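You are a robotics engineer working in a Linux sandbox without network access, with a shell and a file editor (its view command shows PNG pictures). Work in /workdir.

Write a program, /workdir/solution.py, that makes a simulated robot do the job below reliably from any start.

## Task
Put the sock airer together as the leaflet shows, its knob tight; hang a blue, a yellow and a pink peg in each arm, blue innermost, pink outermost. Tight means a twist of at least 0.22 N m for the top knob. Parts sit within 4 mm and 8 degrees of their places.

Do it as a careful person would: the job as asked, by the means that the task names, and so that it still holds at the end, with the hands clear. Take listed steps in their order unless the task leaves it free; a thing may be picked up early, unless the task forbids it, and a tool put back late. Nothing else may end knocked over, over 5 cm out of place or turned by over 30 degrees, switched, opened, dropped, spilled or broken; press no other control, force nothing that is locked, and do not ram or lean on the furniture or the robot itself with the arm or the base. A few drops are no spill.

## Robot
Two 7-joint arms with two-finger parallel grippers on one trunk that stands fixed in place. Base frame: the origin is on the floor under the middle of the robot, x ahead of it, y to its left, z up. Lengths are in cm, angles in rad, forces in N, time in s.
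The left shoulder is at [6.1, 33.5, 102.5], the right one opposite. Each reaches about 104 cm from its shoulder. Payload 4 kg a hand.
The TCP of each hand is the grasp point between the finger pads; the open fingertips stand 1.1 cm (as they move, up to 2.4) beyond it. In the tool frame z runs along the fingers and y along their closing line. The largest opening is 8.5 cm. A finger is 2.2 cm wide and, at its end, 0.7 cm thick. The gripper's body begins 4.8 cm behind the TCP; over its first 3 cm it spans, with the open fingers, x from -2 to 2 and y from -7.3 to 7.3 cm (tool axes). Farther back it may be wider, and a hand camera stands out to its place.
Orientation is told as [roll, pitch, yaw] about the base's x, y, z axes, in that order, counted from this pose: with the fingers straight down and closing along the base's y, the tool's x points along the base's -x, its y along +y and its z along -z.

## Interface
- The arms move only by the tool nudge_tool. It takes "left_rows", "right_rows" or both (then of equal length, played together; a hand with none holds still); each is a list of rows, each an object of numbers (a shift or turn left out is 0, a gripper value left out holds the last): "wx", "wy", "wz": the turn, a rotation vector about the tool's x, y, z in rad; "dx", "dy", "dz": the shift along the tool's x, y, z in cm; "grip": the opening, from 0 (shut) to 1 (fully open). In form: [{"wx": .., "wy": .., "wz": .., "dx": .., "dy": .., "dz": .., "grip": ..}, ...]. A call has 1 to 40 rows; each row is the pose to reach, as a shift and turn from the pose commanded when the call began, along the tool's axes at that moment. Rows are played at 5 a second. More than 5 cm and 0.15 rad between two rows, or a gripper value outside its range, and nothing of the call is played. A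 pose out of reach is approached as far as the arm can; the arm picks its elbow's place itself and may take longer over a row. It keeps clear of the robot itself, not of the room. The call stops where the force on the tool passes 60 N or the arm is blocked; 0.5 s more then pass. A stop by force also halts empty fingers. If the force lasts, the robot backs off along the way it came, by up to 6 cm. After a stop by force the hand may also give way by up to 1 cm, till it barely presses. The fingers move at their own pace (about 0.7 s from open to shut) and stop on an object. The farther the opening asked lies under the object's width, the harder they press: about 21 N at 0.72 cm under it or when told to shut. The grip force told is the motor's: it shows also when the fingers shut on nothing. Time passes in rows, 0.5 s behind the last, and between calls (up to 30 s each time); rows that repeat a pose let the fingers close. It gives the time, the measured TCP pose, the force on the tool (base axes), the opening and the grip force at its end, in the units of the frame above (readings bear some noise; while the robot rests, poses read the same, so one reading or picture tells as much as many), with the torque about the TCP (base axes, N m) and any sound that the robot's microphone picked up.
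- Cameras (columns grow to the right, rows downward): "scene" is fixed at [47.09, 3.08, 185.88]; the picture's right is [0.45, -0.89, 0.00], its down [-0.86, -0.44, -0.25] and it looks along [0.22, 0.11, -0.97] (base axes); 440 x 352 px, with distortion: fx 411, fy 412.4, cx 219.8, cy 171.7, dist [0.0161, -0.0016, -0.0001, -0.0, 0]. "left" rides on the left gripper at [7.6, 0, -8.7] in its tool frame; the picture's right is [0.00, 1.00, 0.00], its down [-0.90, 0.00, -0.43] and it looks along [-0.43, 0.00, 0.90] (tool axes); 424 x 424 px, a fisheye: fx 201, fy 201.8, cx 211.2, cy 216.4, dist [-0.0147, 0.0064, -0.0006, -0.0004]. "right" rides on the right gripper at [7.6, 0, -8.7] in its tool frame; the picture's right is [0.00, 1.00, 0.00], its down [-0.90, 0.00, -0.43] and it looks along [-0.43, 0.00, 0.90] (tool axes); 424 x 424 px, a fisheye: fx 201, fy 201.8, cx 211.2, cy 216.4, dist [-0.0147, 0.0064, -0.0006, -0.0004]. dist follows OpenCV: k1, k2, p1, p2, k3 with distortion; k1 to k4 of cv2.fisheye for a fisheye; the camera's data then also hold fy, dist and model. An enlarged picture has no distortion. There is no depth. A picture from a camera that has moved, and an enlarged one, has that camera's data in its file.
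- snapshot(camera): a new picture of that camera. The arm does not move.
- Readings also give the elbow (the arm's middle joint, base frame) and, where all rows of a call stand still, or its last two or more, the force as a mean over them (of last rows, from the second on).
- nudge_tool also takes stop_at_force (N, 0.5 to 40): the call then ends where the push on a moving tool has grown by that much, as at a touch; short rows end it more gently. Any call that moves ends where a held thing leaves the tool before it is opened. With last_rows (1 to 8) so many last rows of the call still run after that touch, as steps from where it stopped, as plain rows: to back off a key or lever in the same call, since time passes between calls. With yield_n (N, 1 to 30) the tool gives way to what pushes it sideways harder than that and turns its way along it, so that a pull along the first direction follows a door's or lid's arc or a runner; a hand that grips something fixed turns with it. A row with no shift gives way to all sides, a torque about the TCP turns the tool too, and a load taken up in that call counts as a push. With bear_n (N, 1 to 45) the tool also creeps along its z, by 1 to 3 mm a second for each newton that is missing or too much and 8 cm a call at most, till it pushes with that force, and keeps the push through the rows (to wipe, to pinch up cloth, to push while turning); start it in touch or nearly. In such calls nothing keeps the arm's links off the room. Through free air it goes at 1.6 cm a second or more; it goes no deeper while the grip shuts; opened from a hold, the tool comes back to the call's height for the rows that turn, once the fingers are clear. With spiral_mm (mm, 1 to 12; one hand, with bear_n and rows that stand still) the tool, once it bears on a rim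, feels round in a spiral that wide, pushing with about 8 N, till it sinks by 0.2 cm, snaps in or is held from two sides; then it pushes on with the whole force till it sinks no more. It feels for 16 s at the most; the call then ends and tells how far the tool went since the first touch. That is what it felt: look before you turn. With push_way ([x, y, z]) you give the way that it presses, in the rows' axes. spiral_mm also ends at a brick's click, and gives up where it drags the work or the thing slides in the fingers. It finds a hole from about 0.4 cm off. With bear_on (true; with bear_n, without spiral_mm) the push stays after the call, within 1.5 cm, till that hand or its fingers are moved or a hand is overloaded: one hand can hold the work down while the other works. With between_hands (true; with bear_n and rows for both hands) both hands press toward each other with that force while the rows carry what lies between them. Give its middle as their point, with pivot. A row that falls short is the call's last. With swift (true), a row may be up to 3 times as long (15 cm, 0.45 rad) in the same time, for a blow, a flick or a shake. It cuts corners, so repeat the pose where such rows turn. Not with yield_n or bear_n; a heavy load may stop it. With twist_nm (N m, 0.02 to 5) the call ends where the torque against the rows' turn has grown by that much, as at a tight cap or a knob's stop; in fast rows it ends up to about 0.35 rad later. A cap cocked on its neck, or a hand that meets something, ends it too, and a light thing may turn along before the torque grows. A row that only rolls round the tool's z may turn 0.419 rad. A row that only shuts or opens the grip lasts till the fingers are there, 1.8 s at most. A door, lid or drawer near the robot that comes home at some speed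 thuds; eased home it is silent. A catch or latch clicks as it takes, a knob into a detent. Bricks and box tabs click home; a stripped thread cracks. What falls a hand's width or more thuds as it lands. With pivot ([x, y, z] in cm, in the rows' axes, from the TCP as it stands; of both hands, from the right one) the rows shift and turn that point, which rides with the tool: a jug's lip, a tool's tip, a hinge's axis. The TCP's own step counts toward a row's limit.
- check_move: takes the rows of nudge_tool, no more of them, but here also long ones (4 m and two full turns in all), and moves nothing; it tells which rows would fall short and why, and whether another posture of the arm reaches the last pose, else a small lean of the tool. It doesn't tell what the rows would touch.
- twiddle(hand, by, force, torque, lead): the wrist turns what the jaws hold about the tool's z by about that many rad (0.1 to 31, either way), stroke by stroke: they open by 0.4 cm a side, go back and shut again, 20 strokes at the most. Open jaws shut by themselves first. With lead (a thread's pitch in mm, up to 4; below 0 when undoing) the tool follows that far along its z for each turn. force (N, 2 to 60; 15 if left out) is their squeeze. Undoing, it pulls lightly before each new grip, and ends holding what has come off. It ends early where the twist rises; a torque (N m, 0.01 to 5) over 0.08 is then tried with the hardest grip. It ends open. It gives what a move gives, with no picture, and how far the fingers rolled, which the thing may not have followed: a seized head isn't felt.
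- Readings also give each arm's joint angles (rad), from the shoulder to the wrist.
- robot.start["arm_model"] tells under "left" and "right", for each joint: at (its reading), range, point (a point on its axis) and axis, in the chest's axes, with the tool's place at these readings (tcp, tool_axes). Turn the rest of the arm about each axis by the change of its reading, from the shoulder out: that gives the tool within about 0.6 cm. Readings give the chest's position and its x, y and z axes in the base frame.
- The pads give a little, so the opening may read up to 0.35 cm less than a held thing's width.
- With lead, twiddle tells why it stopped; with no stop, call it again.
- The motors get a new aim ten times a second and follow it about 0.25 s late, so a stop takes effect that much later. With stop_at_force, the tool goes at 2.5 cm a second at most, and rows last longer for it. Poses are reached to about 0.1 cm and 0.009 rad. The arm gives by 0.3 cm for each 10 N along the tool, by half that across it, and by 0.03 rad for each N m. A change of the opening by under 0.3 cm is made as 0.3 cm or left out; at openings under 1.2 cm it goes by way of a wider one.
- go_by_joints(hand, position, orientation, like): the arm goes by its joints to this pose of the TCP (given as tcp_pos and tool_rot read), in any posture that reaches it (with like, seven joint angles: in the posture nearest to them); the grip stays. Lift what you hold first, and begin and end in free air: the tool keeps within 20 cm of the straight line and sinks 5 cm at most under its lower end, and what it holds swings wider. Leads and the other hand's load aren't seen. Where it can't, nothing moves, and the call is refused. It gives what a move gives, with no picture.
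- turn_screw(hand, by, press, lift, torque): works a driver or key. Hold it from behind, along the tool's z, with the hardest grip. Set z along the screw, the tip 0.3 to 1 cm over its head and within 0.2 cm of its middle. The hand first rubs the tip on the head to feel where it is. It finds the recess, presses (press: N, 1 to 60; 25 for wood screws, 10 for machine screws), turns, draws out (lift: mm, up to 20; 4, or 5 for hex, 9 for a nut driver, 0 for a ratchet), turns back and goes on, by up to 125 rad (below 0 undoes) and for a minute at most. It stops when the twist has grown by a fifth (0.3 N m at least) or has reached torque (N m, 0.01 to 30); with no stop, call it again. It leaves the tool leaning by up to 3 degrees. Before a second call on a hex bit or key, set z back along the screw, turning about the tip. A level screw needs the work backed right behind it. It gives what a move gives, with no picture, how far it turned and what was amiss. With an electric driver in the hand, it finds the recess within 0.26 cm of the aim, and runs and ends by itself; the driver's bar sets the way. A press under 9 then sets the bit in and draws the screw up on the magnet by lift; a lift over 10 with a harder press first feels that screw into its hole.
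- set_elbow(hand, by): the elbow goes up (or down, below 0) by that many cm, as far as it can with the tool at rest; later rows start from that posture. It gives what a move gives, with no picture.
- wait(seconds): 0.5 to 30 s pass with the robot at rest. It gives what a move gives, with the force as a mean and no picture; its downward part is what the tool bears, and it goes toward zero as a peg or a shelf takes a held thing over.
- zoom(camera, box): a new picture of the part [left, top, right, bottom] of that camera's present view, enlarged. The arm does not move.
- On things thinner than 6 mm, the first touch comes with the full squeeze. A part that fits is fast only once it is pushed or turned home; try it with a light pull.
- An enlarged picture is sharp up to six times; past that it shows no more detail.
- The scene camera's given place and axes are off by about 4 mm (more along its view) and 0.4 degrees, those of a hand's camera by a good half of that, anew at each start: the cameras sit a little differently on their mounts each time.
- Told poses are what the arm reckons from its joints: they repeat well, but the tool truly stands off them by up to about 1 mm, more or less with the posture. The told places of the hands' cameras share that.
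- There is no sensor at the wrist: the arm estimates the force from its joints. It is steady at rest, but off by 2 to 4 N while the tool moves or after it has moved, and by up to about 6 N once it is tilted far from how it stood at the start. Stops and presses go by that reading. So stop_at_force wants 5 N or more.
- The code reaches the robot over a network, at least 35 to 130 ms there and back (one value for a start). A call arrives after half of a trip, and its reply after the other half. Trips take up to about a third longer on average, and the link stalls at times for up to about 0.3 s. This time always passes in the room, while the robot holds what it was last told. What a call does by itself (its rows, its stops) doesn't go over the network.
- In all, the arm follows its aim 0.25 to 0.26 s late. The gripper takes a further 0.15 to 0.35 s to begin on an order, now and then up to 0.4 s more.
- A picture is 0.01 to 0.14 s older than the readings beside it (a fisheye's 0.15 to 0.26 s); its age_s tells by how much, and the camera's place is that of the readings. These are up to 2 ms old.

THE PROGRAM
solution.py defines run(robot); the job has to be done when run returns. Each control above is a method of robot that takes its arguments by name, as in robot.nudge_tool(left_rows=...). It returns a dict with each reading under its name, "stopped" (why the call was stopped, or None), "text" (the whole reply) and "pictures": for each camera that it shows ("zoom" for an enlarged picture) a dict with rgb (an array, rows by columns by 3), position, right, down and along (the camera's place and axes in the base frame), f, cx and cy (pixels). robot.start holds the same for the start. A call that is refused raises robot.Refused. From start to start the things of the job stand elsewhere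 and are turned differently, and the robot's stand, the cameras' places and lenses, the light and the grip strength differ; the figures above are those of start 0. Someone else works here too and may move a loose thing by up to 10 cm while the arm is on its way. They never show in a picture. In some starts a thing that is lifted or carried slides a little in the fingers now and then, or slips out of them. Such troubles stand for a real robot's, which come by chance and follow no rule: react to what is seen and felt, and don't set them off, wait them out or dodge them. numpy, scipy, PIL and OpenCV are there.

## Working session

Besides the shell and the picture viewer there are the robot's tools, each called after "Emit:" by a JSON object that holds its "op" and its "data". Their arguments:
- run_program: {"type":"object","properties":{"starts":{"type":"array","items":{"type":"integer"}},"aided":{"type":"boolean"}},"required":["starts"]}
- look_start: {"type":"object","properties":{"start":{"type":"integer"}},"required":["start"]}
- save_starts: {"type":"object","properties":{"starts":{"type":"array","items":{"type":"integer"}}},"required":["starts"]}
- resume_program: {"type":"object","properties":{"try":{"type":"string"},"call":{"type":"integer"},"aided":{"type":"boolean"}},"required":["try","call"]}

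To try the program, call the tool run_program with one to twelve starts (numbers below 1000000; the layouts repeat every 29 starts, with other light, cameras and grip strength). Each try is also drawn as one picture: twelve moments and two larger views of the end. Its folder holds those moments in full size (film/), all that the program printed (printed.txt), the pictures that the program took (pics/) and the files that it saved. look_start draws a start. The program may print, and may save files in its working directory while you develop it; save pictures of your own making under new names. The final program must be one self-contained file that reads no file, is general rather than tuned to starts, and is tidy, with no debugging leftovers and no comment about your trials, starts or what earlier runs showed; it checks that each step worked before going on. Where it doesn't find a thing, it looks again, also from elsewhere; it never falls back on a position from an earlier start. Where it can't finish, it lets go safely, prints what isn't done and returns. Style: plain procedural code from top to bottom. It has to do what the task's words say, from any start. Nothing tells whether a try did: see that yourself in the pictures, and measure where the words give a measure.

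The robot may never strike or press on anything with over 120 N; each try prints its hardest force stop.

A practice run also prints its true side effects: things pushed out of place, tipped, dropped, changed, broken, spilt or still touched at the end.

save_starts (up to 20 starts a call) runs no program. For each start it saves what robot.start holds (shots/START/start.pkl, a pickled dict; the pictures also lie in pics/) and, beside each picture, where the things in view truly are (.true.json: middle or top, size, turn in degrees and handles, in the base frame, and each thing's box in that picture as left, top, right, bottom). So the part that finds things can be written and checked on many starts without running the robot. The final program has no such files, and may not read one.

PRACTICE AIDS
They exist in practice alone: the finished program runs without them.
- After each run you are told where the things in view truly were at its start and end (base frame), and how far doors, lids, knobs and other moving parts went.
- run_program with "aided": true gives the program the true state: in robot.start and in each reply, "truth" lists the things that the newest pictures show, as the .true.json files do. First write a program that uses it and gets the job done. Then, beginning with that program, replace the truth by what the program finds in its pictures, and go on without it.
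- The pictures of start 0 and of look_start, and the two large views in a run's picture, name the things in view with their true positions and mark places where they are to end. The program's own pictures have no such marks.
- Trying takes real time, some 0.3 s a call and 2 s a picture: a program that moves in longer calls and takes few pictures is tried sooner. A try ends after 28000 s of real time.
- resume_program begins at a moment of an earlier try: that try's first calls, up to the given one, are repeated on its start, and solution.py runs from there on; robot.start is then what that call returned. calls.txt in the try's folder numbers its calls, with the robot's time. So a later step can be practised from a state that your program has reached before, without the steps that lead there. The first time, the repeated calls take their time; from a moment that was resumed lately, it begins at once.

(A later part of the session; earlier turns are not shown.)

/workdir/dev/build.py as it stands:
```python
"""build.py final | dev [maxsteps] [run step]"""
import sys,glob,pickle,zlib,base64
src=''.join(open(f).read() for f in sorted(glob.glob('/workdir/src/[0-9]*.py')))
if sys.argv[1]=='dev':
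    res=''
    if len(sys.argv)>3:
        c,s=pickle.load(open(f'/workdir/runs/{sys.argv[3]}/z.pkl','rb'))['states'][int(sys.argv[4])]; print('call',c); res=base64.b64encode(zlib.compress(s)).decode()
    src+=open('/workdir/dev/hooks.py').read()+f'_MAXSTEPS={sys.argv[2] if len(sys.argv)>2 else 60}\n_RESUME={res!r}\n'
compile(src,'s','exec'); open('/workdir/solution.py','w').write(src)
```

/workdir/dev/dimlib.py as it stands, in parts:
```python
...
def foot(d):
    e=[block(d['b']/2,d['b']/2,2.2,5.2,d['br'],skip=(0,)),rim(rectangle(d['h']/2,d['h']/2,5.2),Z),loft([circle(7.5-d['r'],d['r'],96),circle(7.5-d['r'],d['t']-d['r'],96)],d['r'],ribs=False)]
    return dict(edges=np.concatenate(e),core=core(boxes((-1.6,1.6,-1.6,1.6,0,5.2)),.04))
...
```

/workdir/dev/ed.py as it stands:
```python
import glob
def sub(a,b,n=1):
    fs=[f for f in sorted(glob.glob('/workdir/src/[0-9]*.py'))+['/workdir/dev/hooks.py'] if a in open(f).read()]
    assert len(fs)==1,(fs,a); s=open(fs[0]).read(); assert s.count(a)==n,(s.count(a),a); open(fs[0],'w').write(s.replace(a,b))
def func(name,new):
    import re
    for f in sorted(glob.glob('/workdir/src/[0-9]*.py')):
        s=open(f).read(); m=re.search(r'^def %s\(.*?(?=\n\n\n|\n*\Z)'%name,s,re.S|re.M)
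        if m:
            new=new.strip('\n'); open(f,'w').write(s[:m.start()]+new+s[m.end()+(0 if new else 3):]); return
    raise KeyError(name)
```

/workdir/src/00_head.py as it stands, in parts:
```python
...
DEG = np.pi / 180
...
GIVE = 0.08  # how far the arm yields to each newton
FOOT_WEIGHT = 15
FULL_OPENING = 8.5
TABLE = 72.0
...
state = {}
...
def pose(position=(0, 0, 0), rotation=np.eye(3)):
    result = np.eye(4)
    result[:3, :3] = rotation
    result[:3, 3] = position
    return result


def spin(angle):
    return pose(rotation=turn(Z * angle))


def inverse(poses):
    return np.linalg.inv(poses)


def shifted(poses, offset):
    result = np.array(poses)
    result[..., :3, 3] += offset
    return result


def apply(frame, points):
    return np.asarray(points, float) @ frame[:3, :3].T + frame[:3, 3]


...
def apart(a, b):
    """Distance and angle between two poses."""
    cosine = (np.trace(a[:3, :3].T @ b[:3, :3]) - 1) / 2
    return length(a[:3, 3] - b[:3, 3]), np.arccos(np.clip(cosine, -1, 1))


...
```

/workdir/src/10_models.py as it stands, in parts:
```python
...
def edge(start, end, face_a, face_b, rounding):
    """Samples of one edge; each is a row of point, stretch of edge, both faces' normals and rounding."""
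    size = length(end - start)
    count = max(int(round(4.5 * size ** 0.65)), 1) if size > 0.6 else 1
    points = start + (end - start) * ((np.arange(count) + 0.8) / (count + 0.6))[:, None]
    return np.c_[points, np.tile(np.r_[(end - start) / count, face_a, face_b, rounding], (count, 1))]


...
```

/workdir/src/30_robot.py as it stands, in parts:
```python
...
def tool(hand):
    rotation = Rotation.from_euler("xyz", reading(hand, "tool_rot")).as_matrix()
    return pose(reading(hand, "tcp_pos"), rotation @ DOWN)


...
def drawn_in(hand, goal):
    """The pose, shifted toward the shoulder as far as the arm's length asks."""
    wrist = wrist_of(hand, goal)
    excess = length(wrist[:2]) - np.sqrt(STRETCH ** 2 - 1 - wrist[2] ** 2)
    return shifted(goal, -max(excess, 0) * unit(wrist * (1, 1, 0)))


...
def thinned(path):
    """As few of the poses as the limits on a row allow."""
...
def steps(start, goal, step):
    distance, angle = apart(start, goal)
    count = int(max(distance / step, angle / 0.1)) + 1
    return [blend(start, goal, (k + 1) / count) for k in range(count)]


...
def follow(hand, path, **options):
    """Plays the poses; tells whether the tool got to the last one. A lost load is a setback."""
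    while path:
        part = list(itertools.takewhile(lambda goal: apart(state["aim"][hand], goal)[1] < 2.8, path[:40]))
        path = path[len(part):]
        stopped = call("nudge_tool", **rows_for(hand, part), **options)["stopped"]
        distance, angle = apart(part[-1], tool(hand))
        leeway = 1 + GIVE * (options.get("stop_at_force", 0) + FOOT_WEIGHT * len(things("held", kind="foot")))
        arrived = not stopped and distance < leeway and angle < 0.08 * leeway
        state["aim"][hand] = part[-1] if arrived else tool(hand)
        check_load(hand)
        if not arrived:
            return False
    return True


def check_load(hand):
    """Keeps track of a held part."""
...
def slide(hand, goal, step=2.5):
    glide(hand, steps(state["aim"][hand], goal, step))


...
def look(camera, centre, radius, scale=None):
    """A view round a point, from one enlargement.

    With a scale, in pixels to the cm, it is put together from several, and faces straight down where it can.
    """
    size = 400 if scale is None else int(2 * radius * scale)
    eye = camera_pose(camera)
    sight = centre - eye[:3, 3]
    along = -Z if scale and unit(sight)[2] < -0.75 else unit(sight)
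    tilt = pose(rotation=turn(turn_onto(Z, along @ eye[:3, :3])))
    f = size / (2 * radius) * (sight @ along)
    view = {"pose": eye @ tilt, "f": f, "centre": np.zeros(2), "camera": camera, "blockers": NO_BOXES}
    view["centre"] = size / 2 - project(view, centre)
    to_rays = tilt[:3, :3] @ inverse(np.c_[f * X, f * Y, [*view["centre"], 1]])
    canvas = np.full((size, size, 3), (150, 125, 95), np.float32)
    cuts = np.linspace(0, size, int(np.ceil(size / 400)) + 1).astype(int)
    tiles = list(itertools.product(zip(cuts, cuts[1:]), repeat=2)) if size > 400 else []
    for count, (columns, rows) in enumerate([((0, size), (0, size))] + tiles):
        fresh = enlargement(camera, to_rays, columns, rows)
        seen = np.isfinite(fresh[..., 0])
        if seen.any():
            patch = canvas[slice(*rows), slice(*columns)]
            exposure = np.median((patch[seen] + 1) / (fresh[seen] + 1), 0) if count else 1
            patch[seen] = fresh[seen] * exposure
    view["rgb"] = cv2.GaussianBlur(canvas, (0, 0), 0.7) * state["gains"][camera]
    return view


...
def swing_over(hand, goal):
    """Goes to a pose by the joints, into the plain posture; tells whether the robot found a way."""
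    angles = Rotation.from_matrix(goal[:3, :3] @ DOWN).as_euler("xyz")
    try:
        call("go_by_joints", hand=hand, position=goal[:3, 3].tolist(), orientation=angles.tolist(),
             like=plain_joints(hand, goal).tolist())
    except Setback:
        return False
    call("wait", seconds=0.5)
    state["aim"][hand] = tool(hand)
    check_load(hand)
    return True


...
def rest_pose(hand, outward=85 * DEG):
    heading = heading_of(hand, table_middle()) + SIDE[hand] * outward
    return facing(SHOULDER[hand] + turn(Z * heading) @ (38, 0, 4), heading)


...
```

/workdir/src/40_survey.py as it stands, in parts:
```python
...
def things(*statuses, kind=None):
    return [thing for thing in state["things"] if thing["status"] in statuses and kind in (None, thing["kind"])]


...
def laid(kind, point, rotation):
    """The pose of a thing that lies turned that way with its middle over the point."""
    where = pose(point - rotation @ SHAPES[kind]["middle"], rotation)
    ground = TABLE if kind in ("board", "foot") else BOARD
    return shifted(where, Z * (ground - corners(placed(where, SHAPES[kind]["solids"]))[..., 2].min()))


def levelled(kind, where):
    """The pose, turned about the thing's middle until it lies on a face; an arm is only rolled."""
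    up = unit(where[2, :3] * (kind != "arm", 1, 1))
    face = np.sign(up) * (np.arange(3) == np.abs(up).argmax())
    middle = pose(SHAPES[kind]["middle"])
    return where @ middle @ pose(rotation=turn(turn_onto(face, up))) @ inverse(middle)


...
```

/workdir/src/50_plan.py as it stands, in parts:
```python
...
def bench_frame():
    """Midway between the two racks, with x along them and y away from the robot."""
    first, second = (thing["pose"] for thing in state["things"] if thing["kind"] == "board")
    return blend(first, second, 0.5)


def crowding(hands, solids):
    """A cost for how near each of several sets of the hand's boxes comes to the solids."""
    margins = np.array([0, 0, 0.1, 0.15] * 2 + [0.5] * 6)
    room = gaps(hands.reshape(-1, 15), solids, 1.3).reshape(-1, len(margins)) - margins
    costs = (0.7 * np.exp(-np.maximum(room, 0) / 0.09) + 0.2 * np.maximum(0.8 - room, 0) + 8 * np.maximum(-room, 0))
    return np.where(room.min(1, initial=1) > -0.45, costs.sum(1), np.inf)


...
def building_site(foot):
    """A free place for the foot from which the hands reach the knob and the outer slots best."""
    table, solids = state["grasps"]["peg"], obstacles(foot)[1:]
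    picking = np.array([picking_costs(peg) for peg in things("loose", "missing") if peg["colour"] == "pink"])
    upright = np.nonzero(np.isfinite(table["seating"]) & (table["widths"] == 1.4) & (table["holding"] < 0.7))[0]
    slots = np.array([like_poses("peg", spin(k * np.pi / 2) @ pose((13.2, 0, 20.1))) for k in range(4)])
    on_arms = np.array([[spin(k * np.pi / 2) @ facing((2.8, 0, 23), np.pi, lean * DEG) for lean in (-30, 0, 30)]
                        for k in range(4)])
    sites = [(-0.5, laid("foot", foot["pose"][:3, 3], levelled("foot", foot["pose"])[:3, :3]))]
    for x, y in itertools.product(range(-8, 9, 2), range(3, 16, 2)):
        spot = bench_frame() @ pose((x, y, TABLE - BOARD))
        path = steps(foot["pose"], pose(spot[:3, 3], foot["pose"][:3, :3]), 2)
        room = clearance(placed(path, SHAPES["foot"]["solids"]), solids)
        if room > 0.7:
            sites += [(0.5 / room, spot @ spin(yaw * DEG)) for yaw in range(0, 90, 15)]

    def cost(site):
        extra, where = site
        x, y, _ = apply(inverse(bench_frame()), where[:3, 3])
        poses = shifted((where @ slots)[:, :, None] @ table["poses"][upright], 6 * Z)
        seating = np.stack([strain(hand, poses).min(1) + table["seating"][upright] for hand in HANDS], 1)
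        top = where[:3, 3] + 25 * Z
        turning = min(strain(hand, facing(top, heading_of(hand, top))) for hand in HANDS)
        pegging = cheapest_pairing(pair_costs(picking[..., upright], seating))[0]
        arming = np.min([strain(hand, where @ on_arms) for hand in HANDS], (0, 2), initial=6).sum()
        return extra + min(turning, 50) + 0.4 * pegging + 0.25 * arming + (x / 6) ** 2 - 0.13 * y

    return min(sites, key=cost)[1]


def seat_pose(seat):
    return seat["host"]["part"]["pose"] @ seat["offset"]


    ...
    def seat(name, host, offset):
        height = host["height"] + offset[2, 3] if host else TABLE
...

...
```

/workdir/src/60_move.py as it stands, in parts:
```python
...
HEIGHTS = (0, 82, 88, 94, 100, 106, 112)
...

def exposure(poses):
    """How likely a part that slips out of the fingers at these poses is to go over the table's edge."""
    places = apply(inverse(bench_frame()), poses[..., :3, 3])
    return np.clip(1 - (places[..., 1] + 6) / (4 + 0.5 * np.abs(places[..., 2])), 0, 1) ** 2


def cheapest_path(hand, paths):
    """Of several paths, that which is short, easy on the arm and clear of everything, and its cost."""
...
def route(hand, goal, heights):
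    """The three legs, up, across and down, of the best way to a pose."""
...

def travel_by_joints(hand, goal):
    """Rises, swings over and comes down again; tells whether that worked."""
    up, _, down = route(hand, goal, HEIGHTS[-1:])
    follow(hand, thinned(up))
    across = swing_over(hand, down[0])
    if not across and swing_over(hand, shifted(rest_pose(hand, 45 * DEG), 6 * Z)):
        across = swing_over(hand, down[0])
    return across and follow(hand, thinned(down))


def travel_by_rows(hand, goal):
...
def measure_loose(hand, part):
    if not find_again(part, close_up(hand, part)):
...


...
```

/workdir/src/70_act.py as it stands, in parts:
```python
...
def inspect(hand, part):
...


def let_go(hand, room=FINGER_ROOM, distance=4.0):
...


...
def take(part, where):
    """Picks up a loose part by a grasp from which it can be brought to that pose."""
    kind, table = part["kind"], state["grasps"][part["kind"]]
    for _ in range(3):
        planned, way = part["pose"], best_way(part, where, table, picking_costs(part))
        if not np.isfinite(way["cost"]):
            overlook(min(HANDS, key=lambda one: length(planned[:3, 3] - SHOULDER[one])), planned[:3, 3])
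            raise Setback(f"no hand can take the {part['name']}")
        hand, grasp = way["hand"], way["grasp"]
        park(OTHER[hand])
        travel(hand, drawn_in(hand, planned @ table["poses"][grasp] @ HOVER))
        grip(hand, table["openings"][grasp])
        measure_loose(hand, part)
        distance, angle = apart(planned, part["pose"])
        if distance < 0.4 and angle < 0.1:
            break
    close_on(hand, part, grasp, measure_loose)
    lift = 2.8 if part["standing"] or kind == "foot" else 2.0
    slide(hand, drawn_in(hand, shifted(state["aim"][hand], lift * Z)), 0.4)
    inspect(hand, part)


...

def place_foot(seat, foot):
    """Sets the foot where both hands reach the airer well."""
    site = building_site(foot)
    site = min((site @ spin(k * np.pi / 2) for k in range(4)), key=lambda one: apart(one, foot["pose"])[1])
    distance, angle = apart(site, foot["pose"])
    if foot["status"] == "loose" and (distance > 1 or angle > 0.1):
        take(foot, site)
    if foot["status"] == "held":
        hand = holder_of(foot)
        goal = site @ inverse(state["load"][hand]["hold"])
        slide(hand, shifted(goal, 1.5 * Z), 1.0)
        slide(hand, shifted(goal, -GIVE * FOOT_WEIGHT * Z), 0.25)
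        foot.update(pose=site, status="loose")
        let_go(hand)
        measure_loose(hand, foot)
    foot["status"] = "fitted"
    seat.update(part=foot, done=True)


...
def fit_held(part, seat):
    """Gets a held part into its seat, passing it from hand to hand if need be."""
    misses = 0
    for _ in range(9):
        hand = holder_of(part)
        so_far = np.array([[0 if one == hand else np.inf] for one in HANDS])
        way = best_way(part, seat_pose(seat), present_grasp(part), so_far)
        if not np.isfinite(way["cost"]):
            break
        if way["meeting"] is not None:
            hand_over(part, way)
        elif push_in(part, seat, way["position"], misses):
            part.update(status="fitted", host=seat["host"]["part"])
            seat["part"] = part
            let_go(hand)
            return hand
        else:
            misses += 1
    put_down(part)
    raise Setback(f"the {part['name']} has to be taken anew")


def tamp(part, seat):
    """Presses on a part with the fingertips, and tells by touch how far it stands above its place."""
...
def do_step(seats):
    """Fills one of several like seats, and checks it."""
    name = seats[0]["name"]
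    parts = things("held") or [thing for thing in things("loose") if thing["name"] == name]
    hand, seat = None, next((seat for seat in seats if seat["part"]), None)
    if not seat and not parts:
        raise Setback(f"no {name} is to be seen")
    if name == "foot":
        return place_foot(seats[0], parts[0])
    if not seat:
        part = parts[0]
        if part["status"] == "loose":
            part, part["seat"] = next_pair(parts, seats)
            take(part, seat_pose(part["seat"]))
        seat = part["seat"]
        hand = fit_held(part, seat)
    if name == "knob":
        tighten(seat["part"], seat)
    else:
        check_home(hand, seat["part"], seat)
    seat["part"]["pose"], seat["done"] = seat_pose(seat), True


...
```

```bash
cd /workdir && cat > /tmp/e3.py <<'E'
import sys; sys.path.insert(0,'dev')
from ed import *
func('exposure','')
sub('''def crowding(''','''def exposure(poses):
    """How likely a part that slips out of the fingers at these poses is to go over the table's edge."""
    places = apply(inverse(bench_frame()), poses[..., :3, 3])
    return np.clip(1 - (places[..., 1] + 6) / (4 + 0.5 * np.abs(places[..., 2])), 0, 1) ** 2


def crowding(''')
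sub('''0.25 * arming + (x / 6) ** 2 - 0.13 * y''','''0.25 * arming + (aside / 6) ** 2 + 7 * exposure(poses).mean()''')
sub('''        x, y, _ = apply(inverse(bench_frame()), where[:3, 3])
        poses = shifted((where''','''        aside = apply(inverse(bench_frame()), where[:3, 3])[0]
        poses = shifted((where''')
sub('''"""A free place for the foot from which the hands reach the knob and the outer slots best."""''','''"""A free place for the foot, well on the table, from which the hands reach the knob and all slots best."""''')
E
python /tmp/e3.py; cd dev && export OMP_NUM_THREADS=1 OPENBLAS_NUM_THREADS=1 && (python pl.py 28 27 3 6 11 13 & python pl.py 15 16 17 19 23 8; wait) | sed -E 's/fo:.*kn:/kn:/; s/bl:.*ye:/ye:/'; cd ..; python dev/build.py dev
```

```text
{'foot': 28, 'post': 452, 'hub': 472, 'arm': 2916, 'knob': 264, 'peg': 270} 1.6106529235839844
28 site [66.596 12.021] [0. 3.] 3: kn:R2.7/30 ye:L2.5/15 pi:L0.7/0 pi:L0.9/0 pi:R1.9/30 pi:L3.5/30 7s
27 site [ 64.154 -49.746] [-2.761 21.704] 51: kn:R0.9/0 ye:R2.7/30 pi:R0.6/0 pi:R0.9/0 pi:R2.1/15 pi:R2.9/30 8s
3 site [ 57.445 -42.363] [-2.074 12.317] 46: kn:R0.9/0 ye:R1.3/0 pi:R0.6/0 pi:R0.9/0 pi:R0.9/15 pi:R2.2/15 7s
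6 site [45.788 56.955] [-0. 15.] 79: kn:L1.3/0 ye:L0.7/0 pi:L0.6/0 pi:L0.7/0 pi:L0.7/0 pi:L0.7/0 5s
11 site [62.843 12.338] [-0.  5.] 89: kn:R2.2/15 ye:L1.9/15 pi:L0.7/0 pi:L0.9/0 pi:R1.5/0 pi:L2.2/15 5s
13 site [67.629 17.508] [0. 9.] 31: kn:R3.0/30 ye:L2.8/30 pi:L0.7/0 pi:L0.8/0 pi:L2.2/30 pi:L2.6/30 5s
{'foot': 28, 'post': 452, 'hub': 472, 'arm': 2916, 'knob': 264, 'peg': 270} 1.2755441665649414
15 site [66.516 22.448] [0. 3.] 12: kn:R4.3/45 ye:L2.6/30 pi:L0.7/0 pi:L0.8/0 pi:L2.1/30 pi:L2.5/15 7s
16 site [66.805 16.389] [-2.  9.] 30: kn:R2.8/30 ye:L3.1/30 pi:L0.7/0 pi:L0.8/0 pi:L2.4/30 pi:L2.6/30 7s
17 site [65.068 18.481] [-1.347  5.352] 40: kn:R2.6/30 ye:L2.6/30 pi:L0.8/0 pi:L0.8/0 pi:L2.1/15 pi:L2.2/15 7s
19 site [49.888 53.526] [ 0. 15.] 75: kn:L2.1/15 ye:L0.8/0 pi:L0.6/0 pi:L0.6/0 pi:L0.7/0 pi:L0.8/0 7s
23 site [63.263 12.723] [0.094 5.711] 9: kn:R2.7/30 ye:R2.0/30 pi:L0.7/0 pi:L0.7/0 pi:R1.9/30 pi:L2.2/15 7s
8 site [61.535 13.064] [0. 3.] 2: kn:R2.6/30 ye:L1.9/15 pi:L0.7/0 pi:L0.9/0 pi:R1.4/0 pi:L2.1/15 7s
```

```bash
cd /workdir && python dev/build.py dev 3
```

```text
(no output)
```

Emit:
{"op": "run_program", "data": {"starts": [4,44,35], "aided": true}}

```text
start 4: the program ran to its end; ended at 201 s after 118 calls; force stops 0; side effects: duck tee was pushed out of place; airer foot is still touched; picture: runs/024_start4/film.png
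truly, at the start (base frame, cm): airer foot middle [71.8, 9.8, 74.6], turned -2.0 degrees; square post middle [79.1, 36.9, 81.8], turned -99.0 degrees; square hub middle [81.6, -12.8, 74.0], turned -80.0 degrees; slotted arm middle [64.9, 32.0, 73.4], turned -2.0 degrees; slotted arm middle [67.6, 46.2, 74.7], turned 126.0 degrees; slotted arm middle [66.4, -16.0, 74.7], turned -90.0 degrees; slotted arm middle [71.9, -16.1, 74.7], turned -90.0 degrees; pink airer peg middle [59.2, 55.8, 75.9], turned -99.0 degrees; blue airer peg middle [58.6, 51.7, 75.9], turned -99.0 degrees; yellow airer peg middle [57.9, 47.6, 75.9], turned -99.0 degrees; yellow airer peg middle [57.2, 43.4, 75.9], turned -99.0 degrees; pink airer peg middle [56.5, 39.3, 75.9], turned -99.0 degrees; blue airer peg middle [55.8, 35.1, 75.9], turned -99.0 degrees; yellow airer peg middle [58.9, -8.3, 75.9], turned -90.0 degrees; pink airer peg middle [58.9, -12.5, 75.9], turned -90.0 degrees; blue airer peg middle [58.9, -16.7, 75.9], turned -90.0 degrees
truly, at the end (base frame, cm): airer foot middle [75.0, 49.3, 76.0], turned 1.0 degrees; square post middle [87.1, 54.4, 81.9], turned -95.0 degrees; square hub middle [81.6, -12.8, 74.0], turned -80.0 degrees; slotted arm middle [55.2, 32.2, 73.4], turned -19.0 degrees; slotted arm middle [77.3, 64.3, 74.3], turned 172.0 degrees; slotted arm middle [66.4, -16.0, 74.7], turned -90.0 degrees; slotted arm middle [71.9, -16.1, 74.7], turned -90.0 degrees; pink airer peg middle [66.6, 71.8, 75.9], turned -95.0 degrees; blue airer peg middle [66.2, 67.6, 75.9], turned -95.0 degrees; yellow airer peg middle [65.9, 63.4, 75.9], turned -95.0 degrees; yellow airer peg middle [65.4, 59.3, 75.9], turned -95.0 degrees; pink airer peg middle [65.1, 55.1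, 75.9], turned -95.0 degrees; blue airer peg middle [64.7, 50.9, 75.9], turned -95.0 degrees; yellow airer peg middle [58.9, -8.3, 75.9], turned -90.0 degrees; pink airer peg middle [58.9, -12.5, 75.9], turned -90.0 degrees; blue airer peg middle [58.9, -16.7, 75.9], turned -90.0 degrees
Trying again: the left hand did not get where it was sent.
Trying again: the robot refused: row 1 steps farther than a row can; nothing moved.
Trying again: the robot refused: row 1 steps farther than a row can; nothing moved.
Trying again: the robot refused: row 1 steps farther than a row can; nothing moved.
Trying again: the robot refused: row 1 steps farther than a row can; nothing moved.
Trying again: the robot refused: row 1 steps farther than a row can; nothing moved.
Trying again: the robot refused: row 1 steps farther than a row can; nothing moved.
Trying again: the robot refused: row 1 steps farther than a row can; nothing moved.
Trying again: the robot refused: row 1 steps farther than a row can; nothing moved.
Trying again: the robot refused: row 1 steps farther than a row can; nothing moved.
Trying again: the robot refused: row 1 steps farther than a row can; nothing moved.
Not done: foot, post, hub, arm, arm, arm, arm, knob, blue peg, blue peg, blue peg, blue peg, yellow peg, yellow peg, yellow peg, yellow peg, pink peg, pink peg, pink peg, pink peg

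start 44: the program ran to its end; ended at 203 s after 120 calls; force stops 0; side effects: airer foot is still touched; picture: runs/024_start44/film.png
truly, at the start (base frame, cm): airer foot middle [76.2, 23.2, 74.6], turned 135.0 degrees; square post middle [85.2, 46.4, 81.8], turned -95.0 degrees; square hub middle [86.6, -0.7, 74.0], turned 3.0 degrees; slotted arm middle [75.0, 43.1, 73.4], turned -2.0 degrees; slotted arm middle [71.8, 55.8, 73.8], turned -13.0 degrees; slotted arm middle [70.1, -7.2, 74.7], turned 86.0 degrees; slotted arm middle [81.5, -19.7, 73.4], turned -174.0 degrees; pink airer peg middle [63.9, 63.7, 75.9], turned -95.0 degrees; blue airer peg middle [63.5, 59.5, 75.9], turned -95.0 degrees; yellow airer peg middle [63.2, 55.3, 75.9], turned -95.0 degrees; yellow airer peg middle [62.8, 51.1, 75.9], turned -95.0 degrees; pink airer peg middle [62.5, 47.0, 75.9], turned -95.0 degrees; blue airer peg middle [62.2, 42.8, 75.9], turned -95.0 degrees; yellow airer peg middle [64.5, 2.3, 75.9], turned -93.0 degrees; pink airer peg middle [64.3, -1.9, 75.9], turned -93.0 degrees; blue airer peg middle [64.1, -6.1, 75.9], turned -93.0 degrees
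truly, at the end (base frame, cm): airer foot middle [76.5, 54.2, 78.2], turned -173.0 degrees; square post middle [87.4, 57.6, 81.9], turned -107.0 degrees; square hub middle [86.6, -0.7, 74.0], turned 3.0 degrees; slotted arm middle [78.3, 62.9, 73.4], turned -9.0 degrees; slotted arm middle [75.7, 68.9, 74.0], turned -23.0 degrees; slotted arm middle [70.1, -7.2, 74.7], turned 86.0 degrees; slotted arm middle [81.5, -19.7, 73.4], turned -174.0 degrees; pink airer peg middle [69.4, 79.2, 75.9], turned -107.0 degrees; blue airer peg middle [68.2, 75.2, 75.9], turned -107.0 degrees; yellow airer peg middle [66.9, 71.2, 75.9], turned -107.0 degrees; yellow airer peg middle [65.6, 67.2, 75.9], turned -107.0 degrees; pink airer peg middle [64.6, 63.1, 75.9], turned -107.0 degrees; blue airer peg middle [63.5, 59.3, 76.0], turned -106.0 degrees; yellow airer peg middle [64.5, 2.3, 75.9], turned -93.0 degrees; pink airer peg middle [64.3, -1.9, 75.9], turned -93.0 degrees; blue airer peg middle [64.1, -6.1, 75.9], turned -93.0 degrees
Trying again: the left hand did not get where it was sent.
Trying again: the robot refused: row 1 steps farther than a row can; nothing moved.
Trying again: the robot refused: row 1 steps farther than a row can; nothing moved.
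Trying again: the robot refused: row 1 steps farther than a row can; nothing moved.
Trying again: the robot refused: row 1 steps farther than a row can; nothing moved.
Trying again: the robot refused: row 1 steps farther than a row can; nothing moved.
Trying again: the robot refused: row 1 steps farther than a row can; nothing moved.
Trying again: the robot refused: row 1 steps farther than a row can; nothing moved.
Trying again: the robot refused: row 1 steps farther than a row can; nothing moved.
Trying again: the robot refused: row 1 steps farther than a row can; nothing moved.
Trying again: the robot refused: row 1 steps farther than a row can; nothing moved.
Not done: foot, post, hub, arm, arm, arm, arm, knob, blue peg, blue peg, blue peg, blue peg, yellow peg, yellow peg, yellow peg, yellow peg, pink peg, pink peg, pink peg, pink peg

start 35: the program ran to its end; ended at 194 s after 126 calls; force stops 0; side effects: none; picture: runs/024_start35/film.png
truly, at the start (base frame, cm): airer foot middle [49.3, 53.9, 74.6], turned 78.0 degrees; square post middle [33.0, 82.5, 81.8], turned -40.0 degrees; square hub middle [79.0, 28.6, 74.0], turned -94.0 degrees; slotted arm middle [30.4, 67.4, 73.4], turned -128.0 degrees; slotted arm middle [11.6, 84.7, 72.9], turned 38.0 degrees; slotted arm middle [61.0, 27.4, 74.7], turned 125.0 degrees; slotted arm middle [63.9, 34.4, 74.7], turned -43.0 degrees; pink airer peg middle [6.5, 75.2, 75.9], turned -40.0 degrees; blue airer peg middle [9.7, 72.5, 75.9], turned -40.0 degrees; yellow airer peg middle [12.9, 69.7, 75.9], turned -40.0 degrees; yellow airer peg middle [16.1, 67.0, 75.9], turned -40.0 degrees; pink airer peg middle [19.3, 64.3, 75.9], turned -40.0 degrees; blue airer peg middle [22.5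, 61.6, 75.9], turned -40.0 degrees; yellow airer peg middle [49.4, 30.1, 75.9], turned -43.0 degrees; pink airer peg middle [52.5, 27.3, 75.9], turned -43.0 degrees; blue airer peg middle [55.6, 24.4, 75.9], turned -43.0 degrees
truly, at the end (base frame, cm): airer foot middle [45.7, 57.0, 74.6], turned 79.0 degrees; square post middle [45.7, 57.0, 83.1], turned -101.0 degrees; square hub middle [79.0, 28.6, 74.0], turned -94.0 degrees; slotted arm middle [30.4, 67.4, 73.4], turned -128.0 degrees; slotted arm middle [11.6, 84.7, 72.9], turned 38.0 degrees; slotted arm middle [61.0, 27.4, 74.7], turned 125.0 degrees; slotted arm middle [63.9, 34.4, 74.7], turned -43.0 degrees; pink airer peg middle [6.5, 75.2, 75.9], turned -40.0 degrees; blue airer peg middle [9.7, 72.5, 75.9], turned -40.0 degrees; yellow airer peg middle [12.9, 69.7, 75.9], turned -40.0 degrees; yellow airer peg middle [16.1, 67.0, 75.9], turned -40.0 degrees; pink airer peg middle [19.3, 64.3, 75.9], turned -40.0 degrees; blue airer peg middle [22.5, 61.6, 75.9], turned -40.0 degrees; yellow airer peg middle [49.4, 30.1, 75.9], turned -43.0 degrees; pink airer peg middle [52.5, 27.3, 75.9], turned -43.0 degrees; blue airer peg middle [55.6, 24.4, 75.9], turned -43.0 degrees
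Trying again: the left hand did not get where it was sent.
cut short
```

```bash
cd /workdir && rm -rf runs/*/pics; for s in 4 44 35; do echo == $s; dev/lg 024_start$s 66 115 330 | grep -v "REFUSED\|row 1 steps" | head -14; done
```

```text
== 4
 66 127 v6 loose left q0.80 e21.3 foot#2 [71.78 9.83 74.61] y88.1 t0.0 ERR [-0.02 0.03 0.01] y0 t0
 68 132 SHORT left [71.32 9.82 79.72] [70.62 10.1 76.99] angle 0.03 [0.26 1.03 -0.25 1.14 0.41 0.8 -0.59] [62.16 0.77 0.69 -0.39] clock: 132.3 left_tcp_pos: [70.62, 10.1, 76.99] left_tool_rot: [-0.005, 0.23, 3.098] left_force: [-1.2, 1.3, -12.6] left_mean force: [-1.07, 1.41, -13.33] left_wrist_torque: [-0.16, -0.19, 0.32] left_
 68 132 PRINT Trying again: the left hand did not get where it was sent.
 68 132 route left n [19, 32, 3] room -0.2 (-0.2 2.5) strain [0.0, 0.0, 0.0] cpu 0.7
 69 134 ! row 4 the arm was blocked; the commanded pose is now the measured one None [65.7, 10.76, 77.43] F [-5.2, 3.7, -11.2] M [-0.71, -0.92, 0.34]
 69 134 SHORT left [70.58 40.45 98.] [65.7 10.76 77.43] angle 0.43 [0.24 1.02 -0.31 1.15 0.4 0.96 -0.58] [61.87 0.92 0.8 -0.38] clock: 134.4 left_tcp_pos: [65.7, 10.76, 77.43] left_tool_rot: [-0.035, 0.087, 3.093] left_force: [-5.2, 3.7, -11.2] left_wrist_torque: [-0.71, -0.92, 0.34] left_opening: 3.2 left_gripper_force: 25.3 
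 69 134 route left n [36, 33, 20] room -0.8 (-0.8 2.5) strain [1.5, 1.5, 0.1] cpu 0.1
 70 136 ! row 5 the arm was blocked; the commanded pose is now the measured one None [60.64, 11.26, 77.73] F [-7.8, 2.3, -8.6] M [0.21, -0.46, -0.24]
 70 136 SHORT left [62.78 11.06 112.] [60.64 11.26 77.73] angle 0.20 [0.25 1.05 -0.34 1.09 0.34 1.19 -0.54] [63.12 1.16 0.92 -0.36] clock: 136.0 left_tcp_pos: [60.64, 11.26, 77.73] left_tool_rot: [-0.072, -0.11, 3.093] left_force: [-7.8, 2.3, -8.6] left_wrist_torque: [0.21, -0.46, -0.24] left_opening: 3.2 left_gripper_force: 26.
 71 138 ! go_by_joints left stopped (left hand): the arm was blocked; the commanded pose is now the measured one None [73.26, 30.44, 90.04] F [-0.9, -0.2, -14.2] M [-0.07, -0.01, 0.15]
 72 140 ! wait right stopped (left hand): the arm was blocked; the commanded pose is now the measured one None [33.72, -59.71, 106.57] F [-1.5, 1.3, 0.4] M [-0.32, -0.15, 0.01]
 74 142 ! row 5 the arm was blocked; the commanded pose is now the measured one None [67.31, 30.45, 79.22] F [-3.6, 1.4, -12.4] M [-0.13, -0.08, 0.16]
 74 142 SHORT left [70.58 40.45 98.] [67.31 30.45 79.22] angle 0.68 [0.04 1.12 -0.04 0.81 0.07 1.4 -0.14] [67.59 1.4 0.98 -0.13] clock: 141.7 left_tcp_pos: [67.31, 30.45, 79.22] left_tool_rot: [-0.061, -0.187, -3.08] left_force: [-3.6, 1.4, -12.4] left_wrist_torque: [-0.13, -0.08, 0.16] left_opening: 3.2 left_gripper_force: 25.
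 74 142 route left n [37, 27, 20] room -1.9 (-1.9 2.5) strain [inf, inf, 0.1] cpu 0.1
== 44
 67 127 press None left [-0.06 0. -0.09] F [0. 0.5 2.5] 
 68 127 v6 loose left q0.72 e16.7 foot#2 [76.25 23.22 74.62] y-44.4 t0.0 ERR [0.05 0.02 0.02] y1 t0
 70 132 SHORT left [75.92 23.53 79.75] [75.12 23.4 77.02] angle 0.03 [-0.13 1.13 -0.47 1. 0.31 0.91 0.57] [64.49 0.9 0.76 0.81] clock: 131.5 left_tcp_pos: [75.12, 23.4, 77.02] left_tool_rot: [0.023, 0.248, 2.349] left_force: [1.2, 1.6, -12.2] left_mean force: [0.67, 0.96, -13.07] left_wrist_torque: [0.01, 0.06, -0.08] left_ope
 70 132 PRINT Trying again: the left hand did not get where it was sent.
 70 132 route left n [19, 34, 3] room -0.1 (-0.1 2.5) strain [0.1, 0.1, 0.0] cpu 0.6
 71 133 ! row 4 the arm was blocked; the commanded pose is now the measured one None [71.07, 24.91, 78.17] F [1.3, 1.0, -12.2] M [0.02, 0.04, -0.04]
 71 133 SHORT left [75.25 49.87 98.] [71.07 24.91 78.17] angle 1.10 [-0.17 1.12 -0.5 0.98 0.27 1.08 0.6] [64.77 1.07 0.85 0.82] clock: 133.4 left_tcp_pos: [71.07, 24.91, 78.17] left_tool_rot: [0.142, 0.162, 2.372] left_force: [1.3, 1.0, -12.2] left_wrist_torque: [0.02, 0.04, -0.04] left_opening: 3.2 left_gripper_force: 43.4 le
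 71 133 route left n [37, 35, 20] room 0.0 (0.0 2.5) strain [1.6, 1.6, 1.1] cpu 0.1
 72 135 ! row 5 the arm was blocked; the commanded pose is now the measured one None [67.66, 27.11, 80.73] F [-1.4, 0.3, -15.0] M [0.1, -0.27, -0.07]
 72 135 SHORT left [65.79 27.81 112.] [67.66 27.11 80.73] angle 0.18 [-0.2 1.14 -0.5 0.85 0.2 1.36 0.65] [66.81 1.36 0.95 0.81] clock: 135.2 left_tcp_pos: [67.66, 27.11, 80.73] left_tool_rot: [0.288, 0.058, 2.386] left_force: [-1.4, 0.3, -15.0] left_wrist_torque: [0.1, -0.27, -0.07] left_opening: 3.2 left_gripper_force: 43.5 l
 73 137 ! go_by_joints left stopped (left hand): the arm was blocked; the commanded pose is now the measured one None [73.55, 36.83, 81.14] F [1.5, -2.4, -11.2] M [0.52, 0.12, -0.19]
 75 138 route left n [10, 23, 3] room -0.0 (-0.0 2.5) strain [0.5, 0.5, 0.0] cpu 0.5
 76 140 ! row 6 the arm was blocked; the commanded pose is now the measured one None [71.52, 41.13, 80.75] F [-0.8, 0.9, -10.4] M [0.47, -0.03, -0.18]
 76 140 SHORT left [75.25 49.87 98.] [71.52 41.13 80.75] angle 0.62 [-0.32 1.1 -0.28 0.84 0.05 1.24 0.27] [66.93 1.24 0.92 0.35] clock: 140.5 left_tcp_pos: [71.52, 41.13, 80.75] left_tool_rot: [0.202, 0.037, 3.044] left_force: [-0.8, 0.9, -10.4] left_wrist_torque: [0.47, -0.03, -0.18] left_opening: 3.2 left_gripper_force: 43.9 
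== 35
 67 114 press None left [-0. 0.02 0.04] F [2.8 -1.1 1.1] 
 68 114 v6 loose left q0.84 e23.4 foot#2 [49.36 54. 74.59] y78.7 t0.0 ERR [0.06 0.1 -0.01] y1 t0
 71 119 v7 load left q0.79 e20.8 foot#2 [49.41 53.95 77.36] y80.0 t0.2 ERR [0.01 0.05 -0.04] y-0 t0
 75 130 SHORT left [45.77 57. 80.75] [45.74 56.96 79.64] angle 0.00 [-0.87 0.76 -0.51 1.76 0.51 0.77 0.29] [46.97 0.68 0.63 0.73] clock: 130.0 left_tcp_pos: [45.74, 56.96, 79.64] left_tool_rot: [0.002, -0.007, 2.946] left_force: [1.7, -0.3, -0.5] left_mean force: [1.63, -0.49, -0.4] left_wrist_torque: [0.1, 0.2, -0.1] left_openi
 75 130 PRINT Trying again: the left hand did not get where it was sent.
 103 137 survey s8 scene cpu 17 missing []
 103 137 STEP 1 foot 1 real 197 cpu 74
 103 137 STEP 2 post 1 real 198 cpu 75
 103 137 way post left cost 0.1 g4 at [0. 0. 13.6] z [0. 0. -1.] y [1. 0. 0.] hold 0.1
 107 165 v9 loose left q0.70 e11.1 post#3 [32.99 82.53 81.85] y-39.8 t0.1 ERR [-0.01 0.03 0.05] y0 t0
 111 172 press None left [-0.02 0.01 -0.02] F [1. -1.6 0.6] 
 112 172 v10 loose left q0.71 e11.9 post#3 [33. 82.53 81.86] y-39.7 t0.1 ERR [-0. 0.03 0.06] y0 t0
 115 176 v11 load left q0.70 e11.8 post#3 [32.94 82.57 84.6] y-40.1 t0.3 ERR [0.04 0.07 0.] y-0 t0
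 115 176 way post left cost 0.0 g0 at [0.02 -0.01 13.61] z [-0. -0. -1.] y [1. 0. -0.] hold 0.1
```

```bash
cd /workdir && dev/lg 024_start4 75 116 260 | tail -22; dev/lg 024_start44 100 116 260 | head -12
```

```text
 104 182 route left n [34, 36, 33] room -1.3 (-1.3 2.5) strain [inf, inf, 1.0] cpu 0.1
 105 183 ! row 4 the arm was blocked; the commanded pose is now the measured one None [57.81, 38.73, 80.32] F [-2.1, 0.4, -15.9] M [-0.12, -0.34, 0.17]
 105 183 SHORT left [52.76 38.27 112.] [57.81 38.73 80.32] angle 0.17 [-0.1 1.28 0.03 0.59 -0.01 1.91 0.04] [70.34 1.9 0.95 0.02] clock: 183.2 left_tcp_pos: [57.81, 38.73, 80.32] left_tool_rot: [0.012, -0.633, -3.068] left_force: [-2.1, 0.4, -15.9] left_wrist_
 106 185 ! go_by_joints left stopped (left hand): the arm was blocked; the commanded pose is now the measured one None [67.82, 44.23, 79.14] F [2.3, -1.7, -11.5] M [0.1, 0.03, 0.07]
 108 186 REFUSED nudge_tool the robot refused: row 1 steps farther than a row can; nothing moved
 108 186 PRINT Trying again: the robot refused: row 1 steps farther than a row can; nothing moved.
 108 186 route left n [9, 24, 3] room -3.0 (-3.0 2.5) strain [1.3, 1.3, 0.1] cpu 0.5
 109 188 ! row 3 the arm was blocked; the commanded pose is now the measured one None [65.2, 44.37, 79.12] F [-0.5, 0.3, -14.0] M [-0.1, -0.46, 0.08]
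 109 188 SHORT left [82.77 50.49 82.] [65.2 44.37 79.12] angle 0.79 [-0.22 1.28 -0.01 0.49 -0.05 1.73 0.17] [71.14 1.71 0.99 0.16] clock: 188.0 left_tcp_pos: [65.2, 44.37, 79.12] left_tool_rot: [0.124, -0.343, -3.117] left_force: [-0.5, 0.3, -14.0] left_wrist_
 109 188 route left n [37, 28, 33] room -3.4 (-3.4 2.5) strain [inf, inf, 1.0] cpu 0.2
 110 190 ! row 5 the arm was blocked; the commanded pose is now the measured one None [60.15, 43.59, 80.9] F [-2.2, -0.8, -10.2] M [0.05, -0.49, 0.07]
 110 190 SHORT left [54.5 42.41 112.] [60.15 43.59 80.9] angle 0.17 [-0.23 1.27 -0.01 0.55 -0.05 1.86 0.18] [70.63 1.84 0.96 0.16] clock: 189.7 left_tcp_pos: [60.15, 43.59, 80.9] left_tool_rot: [0.173, -0.503, -3.138] left_force: [-2.2, -0.8, -10.2] left_wrist
 111 191 ! go_by_joints left stopped (left hand): the arm was blocked; the commanded pose is now the measured one None [66.46, 46.04, 79.82] F [-0.4, -0.2, -7.6] M [0.61, 0.0, 0.0]
 113 192 REFUSED nudge_tool the robot refused: row 1 steps farther than a row can; nothing moved
 113 192 PRINT Trying again: the robot refused: row 1 steps farther than a row can; nothing moved.
 113 192 route left n [9, 24, 3] room -2.9 (-2.9 2.5) strain [1.4, 1.4, 0.1] cpu 0.5
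 114 196 ! row 10 the arm was blocked; the commanded pose is now the measured one None [81.74, 50.12, 79.34] F [0.7, 1.0, -8.1] M [-0.21, 0.17, -0.07]
 114 196 SHORT left [82.77 50.49 82.] [81.74 50.12 79.34] angle 0.04 [-0.29 1.11 -0.06 0.9 -0.09 0.75 0.33] [66.08 0.75 0.67 0.32] clock: 196.2 left_tcp_pos: [81.74, 50.12, 79.34] left_tool_rot: [0.011, 0.398, -3.14] left_force: [0.7, 1.0, -8.1] left_wrist_tor
 114 196 route left n [35, 3, 33] room 0.7 (0.7 2.5) strain [1.1, 1.1, 1.0] cpu 0.1
 115 198 ! row 5 the arm was blocked; the commanded pose is now the measured one None [74.29, 49.56, 79.82] F [1.2, 1.9, -12.2] M [-0.12, -0.31, -0.01]
 115 198 SHORT left [75.96 50.16 112.] [74.29 49.56 79.82] angle 0.18 [-0.32 1.03 -0.07 1.02 -0.09 0.89 0.33] [64.08 0.88 0.76 0.32] clock: 197.9 left_tcp_pos: [74.29, 49.56, 79.82] left_tool_rot: [0.063, 0.23, -3.117] left_force: [1.2, 1.9, -12.2] left_wrist_
 116 200 ! go_by_joints left stopped (left hand): the arm was blocked; the commanded pose is now the measured one None [74.97, 49.65, 79.97] F [3.2, 1.0, -11.9] M [-0.02, -0.31, -0.04]
 100 173 REFUSED nudge_tool the robot refused: row 1 steps farther than a row can; nothing moved
 100 173 PRINT Trying again: the robot refused: row 1 steps farther than a row can; nothing moved.
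 100 173 route left n [17, 21, 3] room -2.9 (-2.9 2.5) strain [1.1, 1.1, 0.0] cpu 0.5
 101 175 ! row 5 the arm was blocked; the commanded pose is now the measured one None [67.63, 49.56, 79.14] F [0.2, 0.1, -11.6] M [0.25, -0.3, -0.16]
 101 175 SHORT left [75.25 49.87 98.] [67.63 49.56 79.14] angle 0.73 [-0.31 1.27 -0.04 0.49 -0.04 1.62 0.18] [71.13 1.61 1. 0.17] clock: 175.3 left_tcp_pos: [67.63, 49.56, 79.14] left_tool_rot: [0.131, -0.218, -3.037] left_force: [0.2, 0.1, -11.6] left_wrist_t
 101 175 route left n [37, 27, 20] room -3.2 (-3.2 2.5) strain [inf, inf, 1.1] cpu 0.1
 102 177 ! row 5 the arm was blocked; the commanded pose is now the measured one None [62.34, 48.56, 80.99] F [0.6, -1.1, -12.1] M [0.18, -0.28, -0.05]
 102 177 SHORT left [56.54 46.68 112.] [62.34 48.56 80.99] angle 0.17 [-0.33 1.24 -0.04 0.55 -0.05 1.76 0.18] [70.63 1.75 0.98 0.17] clock: 177.0 left_tcp_pos: [62.34, 48.56, 80.99] left_tool_rot: [0.171, -0.379, -3.047] left_force: [0.6, -1.1, -12.1] left_wri
 103 178 ! go_by_joints left stopped (left hand): the arm was blocked; the commanded pose is now the measured one None [68.06, 48.92, 79.09] F [1.2, 0.6, -11.2] M [0.32, -0.28, -0.18]
 105 180 REFUSED nudge_tool the robot refused: row 1 steps farther than a row can; nothing moved
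 105 180 PRINT Trying again: the robot refused: row 1 steps farther than a row can; nothing moved.
 105 180 route left n [23, 40, 19] room -3.0 (-3.0 2.5) strain [1.9, 1.9, 1.0] cpu 0.8
```

```bash
cd /workdir && cat > /tmp/e4.py <<'E'
import sys; sys.path.insert(0,'dev')
from ed import *
sub('''1 + GIVE * (options.get("stop_at_force", 0) + FOOT_WEIGHT * len(things("held", kind="foot")))''','''1 + GIVE * options.get("stop_at_force", 0)''')
sub('''FOOT_WEIGHT = 15
''','')
sub('''tells whether the robot found a way."""''','''tells whether the tool got there."""''')
sub('''    check_load(hand)
    return True


def table_middle''','''    check_load(hand)
    distance, angle = apart(goal, tool(hand))
    return distance < 0.8 and angle < 0.05


def table_middle''')
func('travel_by_joints','''
def travel_by_joints(hand, goal):
    """Rises, swings over and comes down again; tells whether that worked."""
    up, _, down = route(hand, goal, HEIGHTS[-1:])
    follow(hand, thinned(up))
    across = tool(hand)[2, 3] > 100 and swing_over(hand, down[0])
    if not across and tool(hand)[2, 3] > 100 and swing_over(hand, shifted(rest_pose(hand, 45 * DEG), 6 * Z)):
        across = swing_over(hand, down[0])
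    return across and follow(hand, down[:1] + thinned(down))
''')
sub('''    """Picks up a loose part by a grasp from which it can be brought to that pose."""''','''    """Takes hold of a loose part by a grasp from which it can be brought to that pose, and tells by which hand."""''')
sub('''    lift = 2.8 if part["standing"] or kind == "foot" else 2.0
    slide(hand, drawn_in(hand, shifted(state["aim"][hand], lift * Z)), 0.4)
    inspect(hand, part)
''','''    return hand


def pick_up(part, where):
    hand = take(part, where)
    slide(hand, drawn_in(hand, shifted(state["aim"][hand], (2.8 if part["standing"] else 2.0) * Z)), 0.4)
    inspect(hand, part)
''')
func('place_foot','''
def place_foot(seat, foot):
    """Slides the foot, which is too heavy for a stretched arm to lift, to where both hands reach the airer well."""
    site = building_site(foot)
    site = min((site @ spin(k * np.pi / 2) for k in range(4)), key=lambda one: apart(one, foot["pose"])[1])
    distance, angle = apart(site, foot["pose"])
    if distance > 1 or angle > 0.1:
        hand = take(foot, site)
        start, goal = state["aim"][hand], site @ inverse(state["load"][hand]["hold"])
        eased = [shifted(one, 0.6 * Z) for one in [start] * 3 + steps(start, goal, 1.0)]
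        follow(hand, eased + steps(eased[-1], goal, 0.25) + [goal])
        foot.update(pose=laid("foot", foot["pose"][:3, 3], levelled("foot", foot["pose"])[:3, :3]), status="loose")
        let_go(hand)
        measure_loose(hand, foot)
    foot["status"] = "fitted"
    seat.update(part=foot, done=True)
''')
sub('''    sites = [(-0.5, laid("foot", foot["pose"][:3, 3], levelled("foot", foot["pose"])[:3, :3]))]''','''    sites = [(-0.5, foot["pose"])]''')
sub('''            take(part, seat_pose(part["seat"]))''','''            pick_up(part, seat_pose(part["seat"]))''')
E
python /tmp/e4.py; python dev/build.py dev
```

```text
(no output)
```

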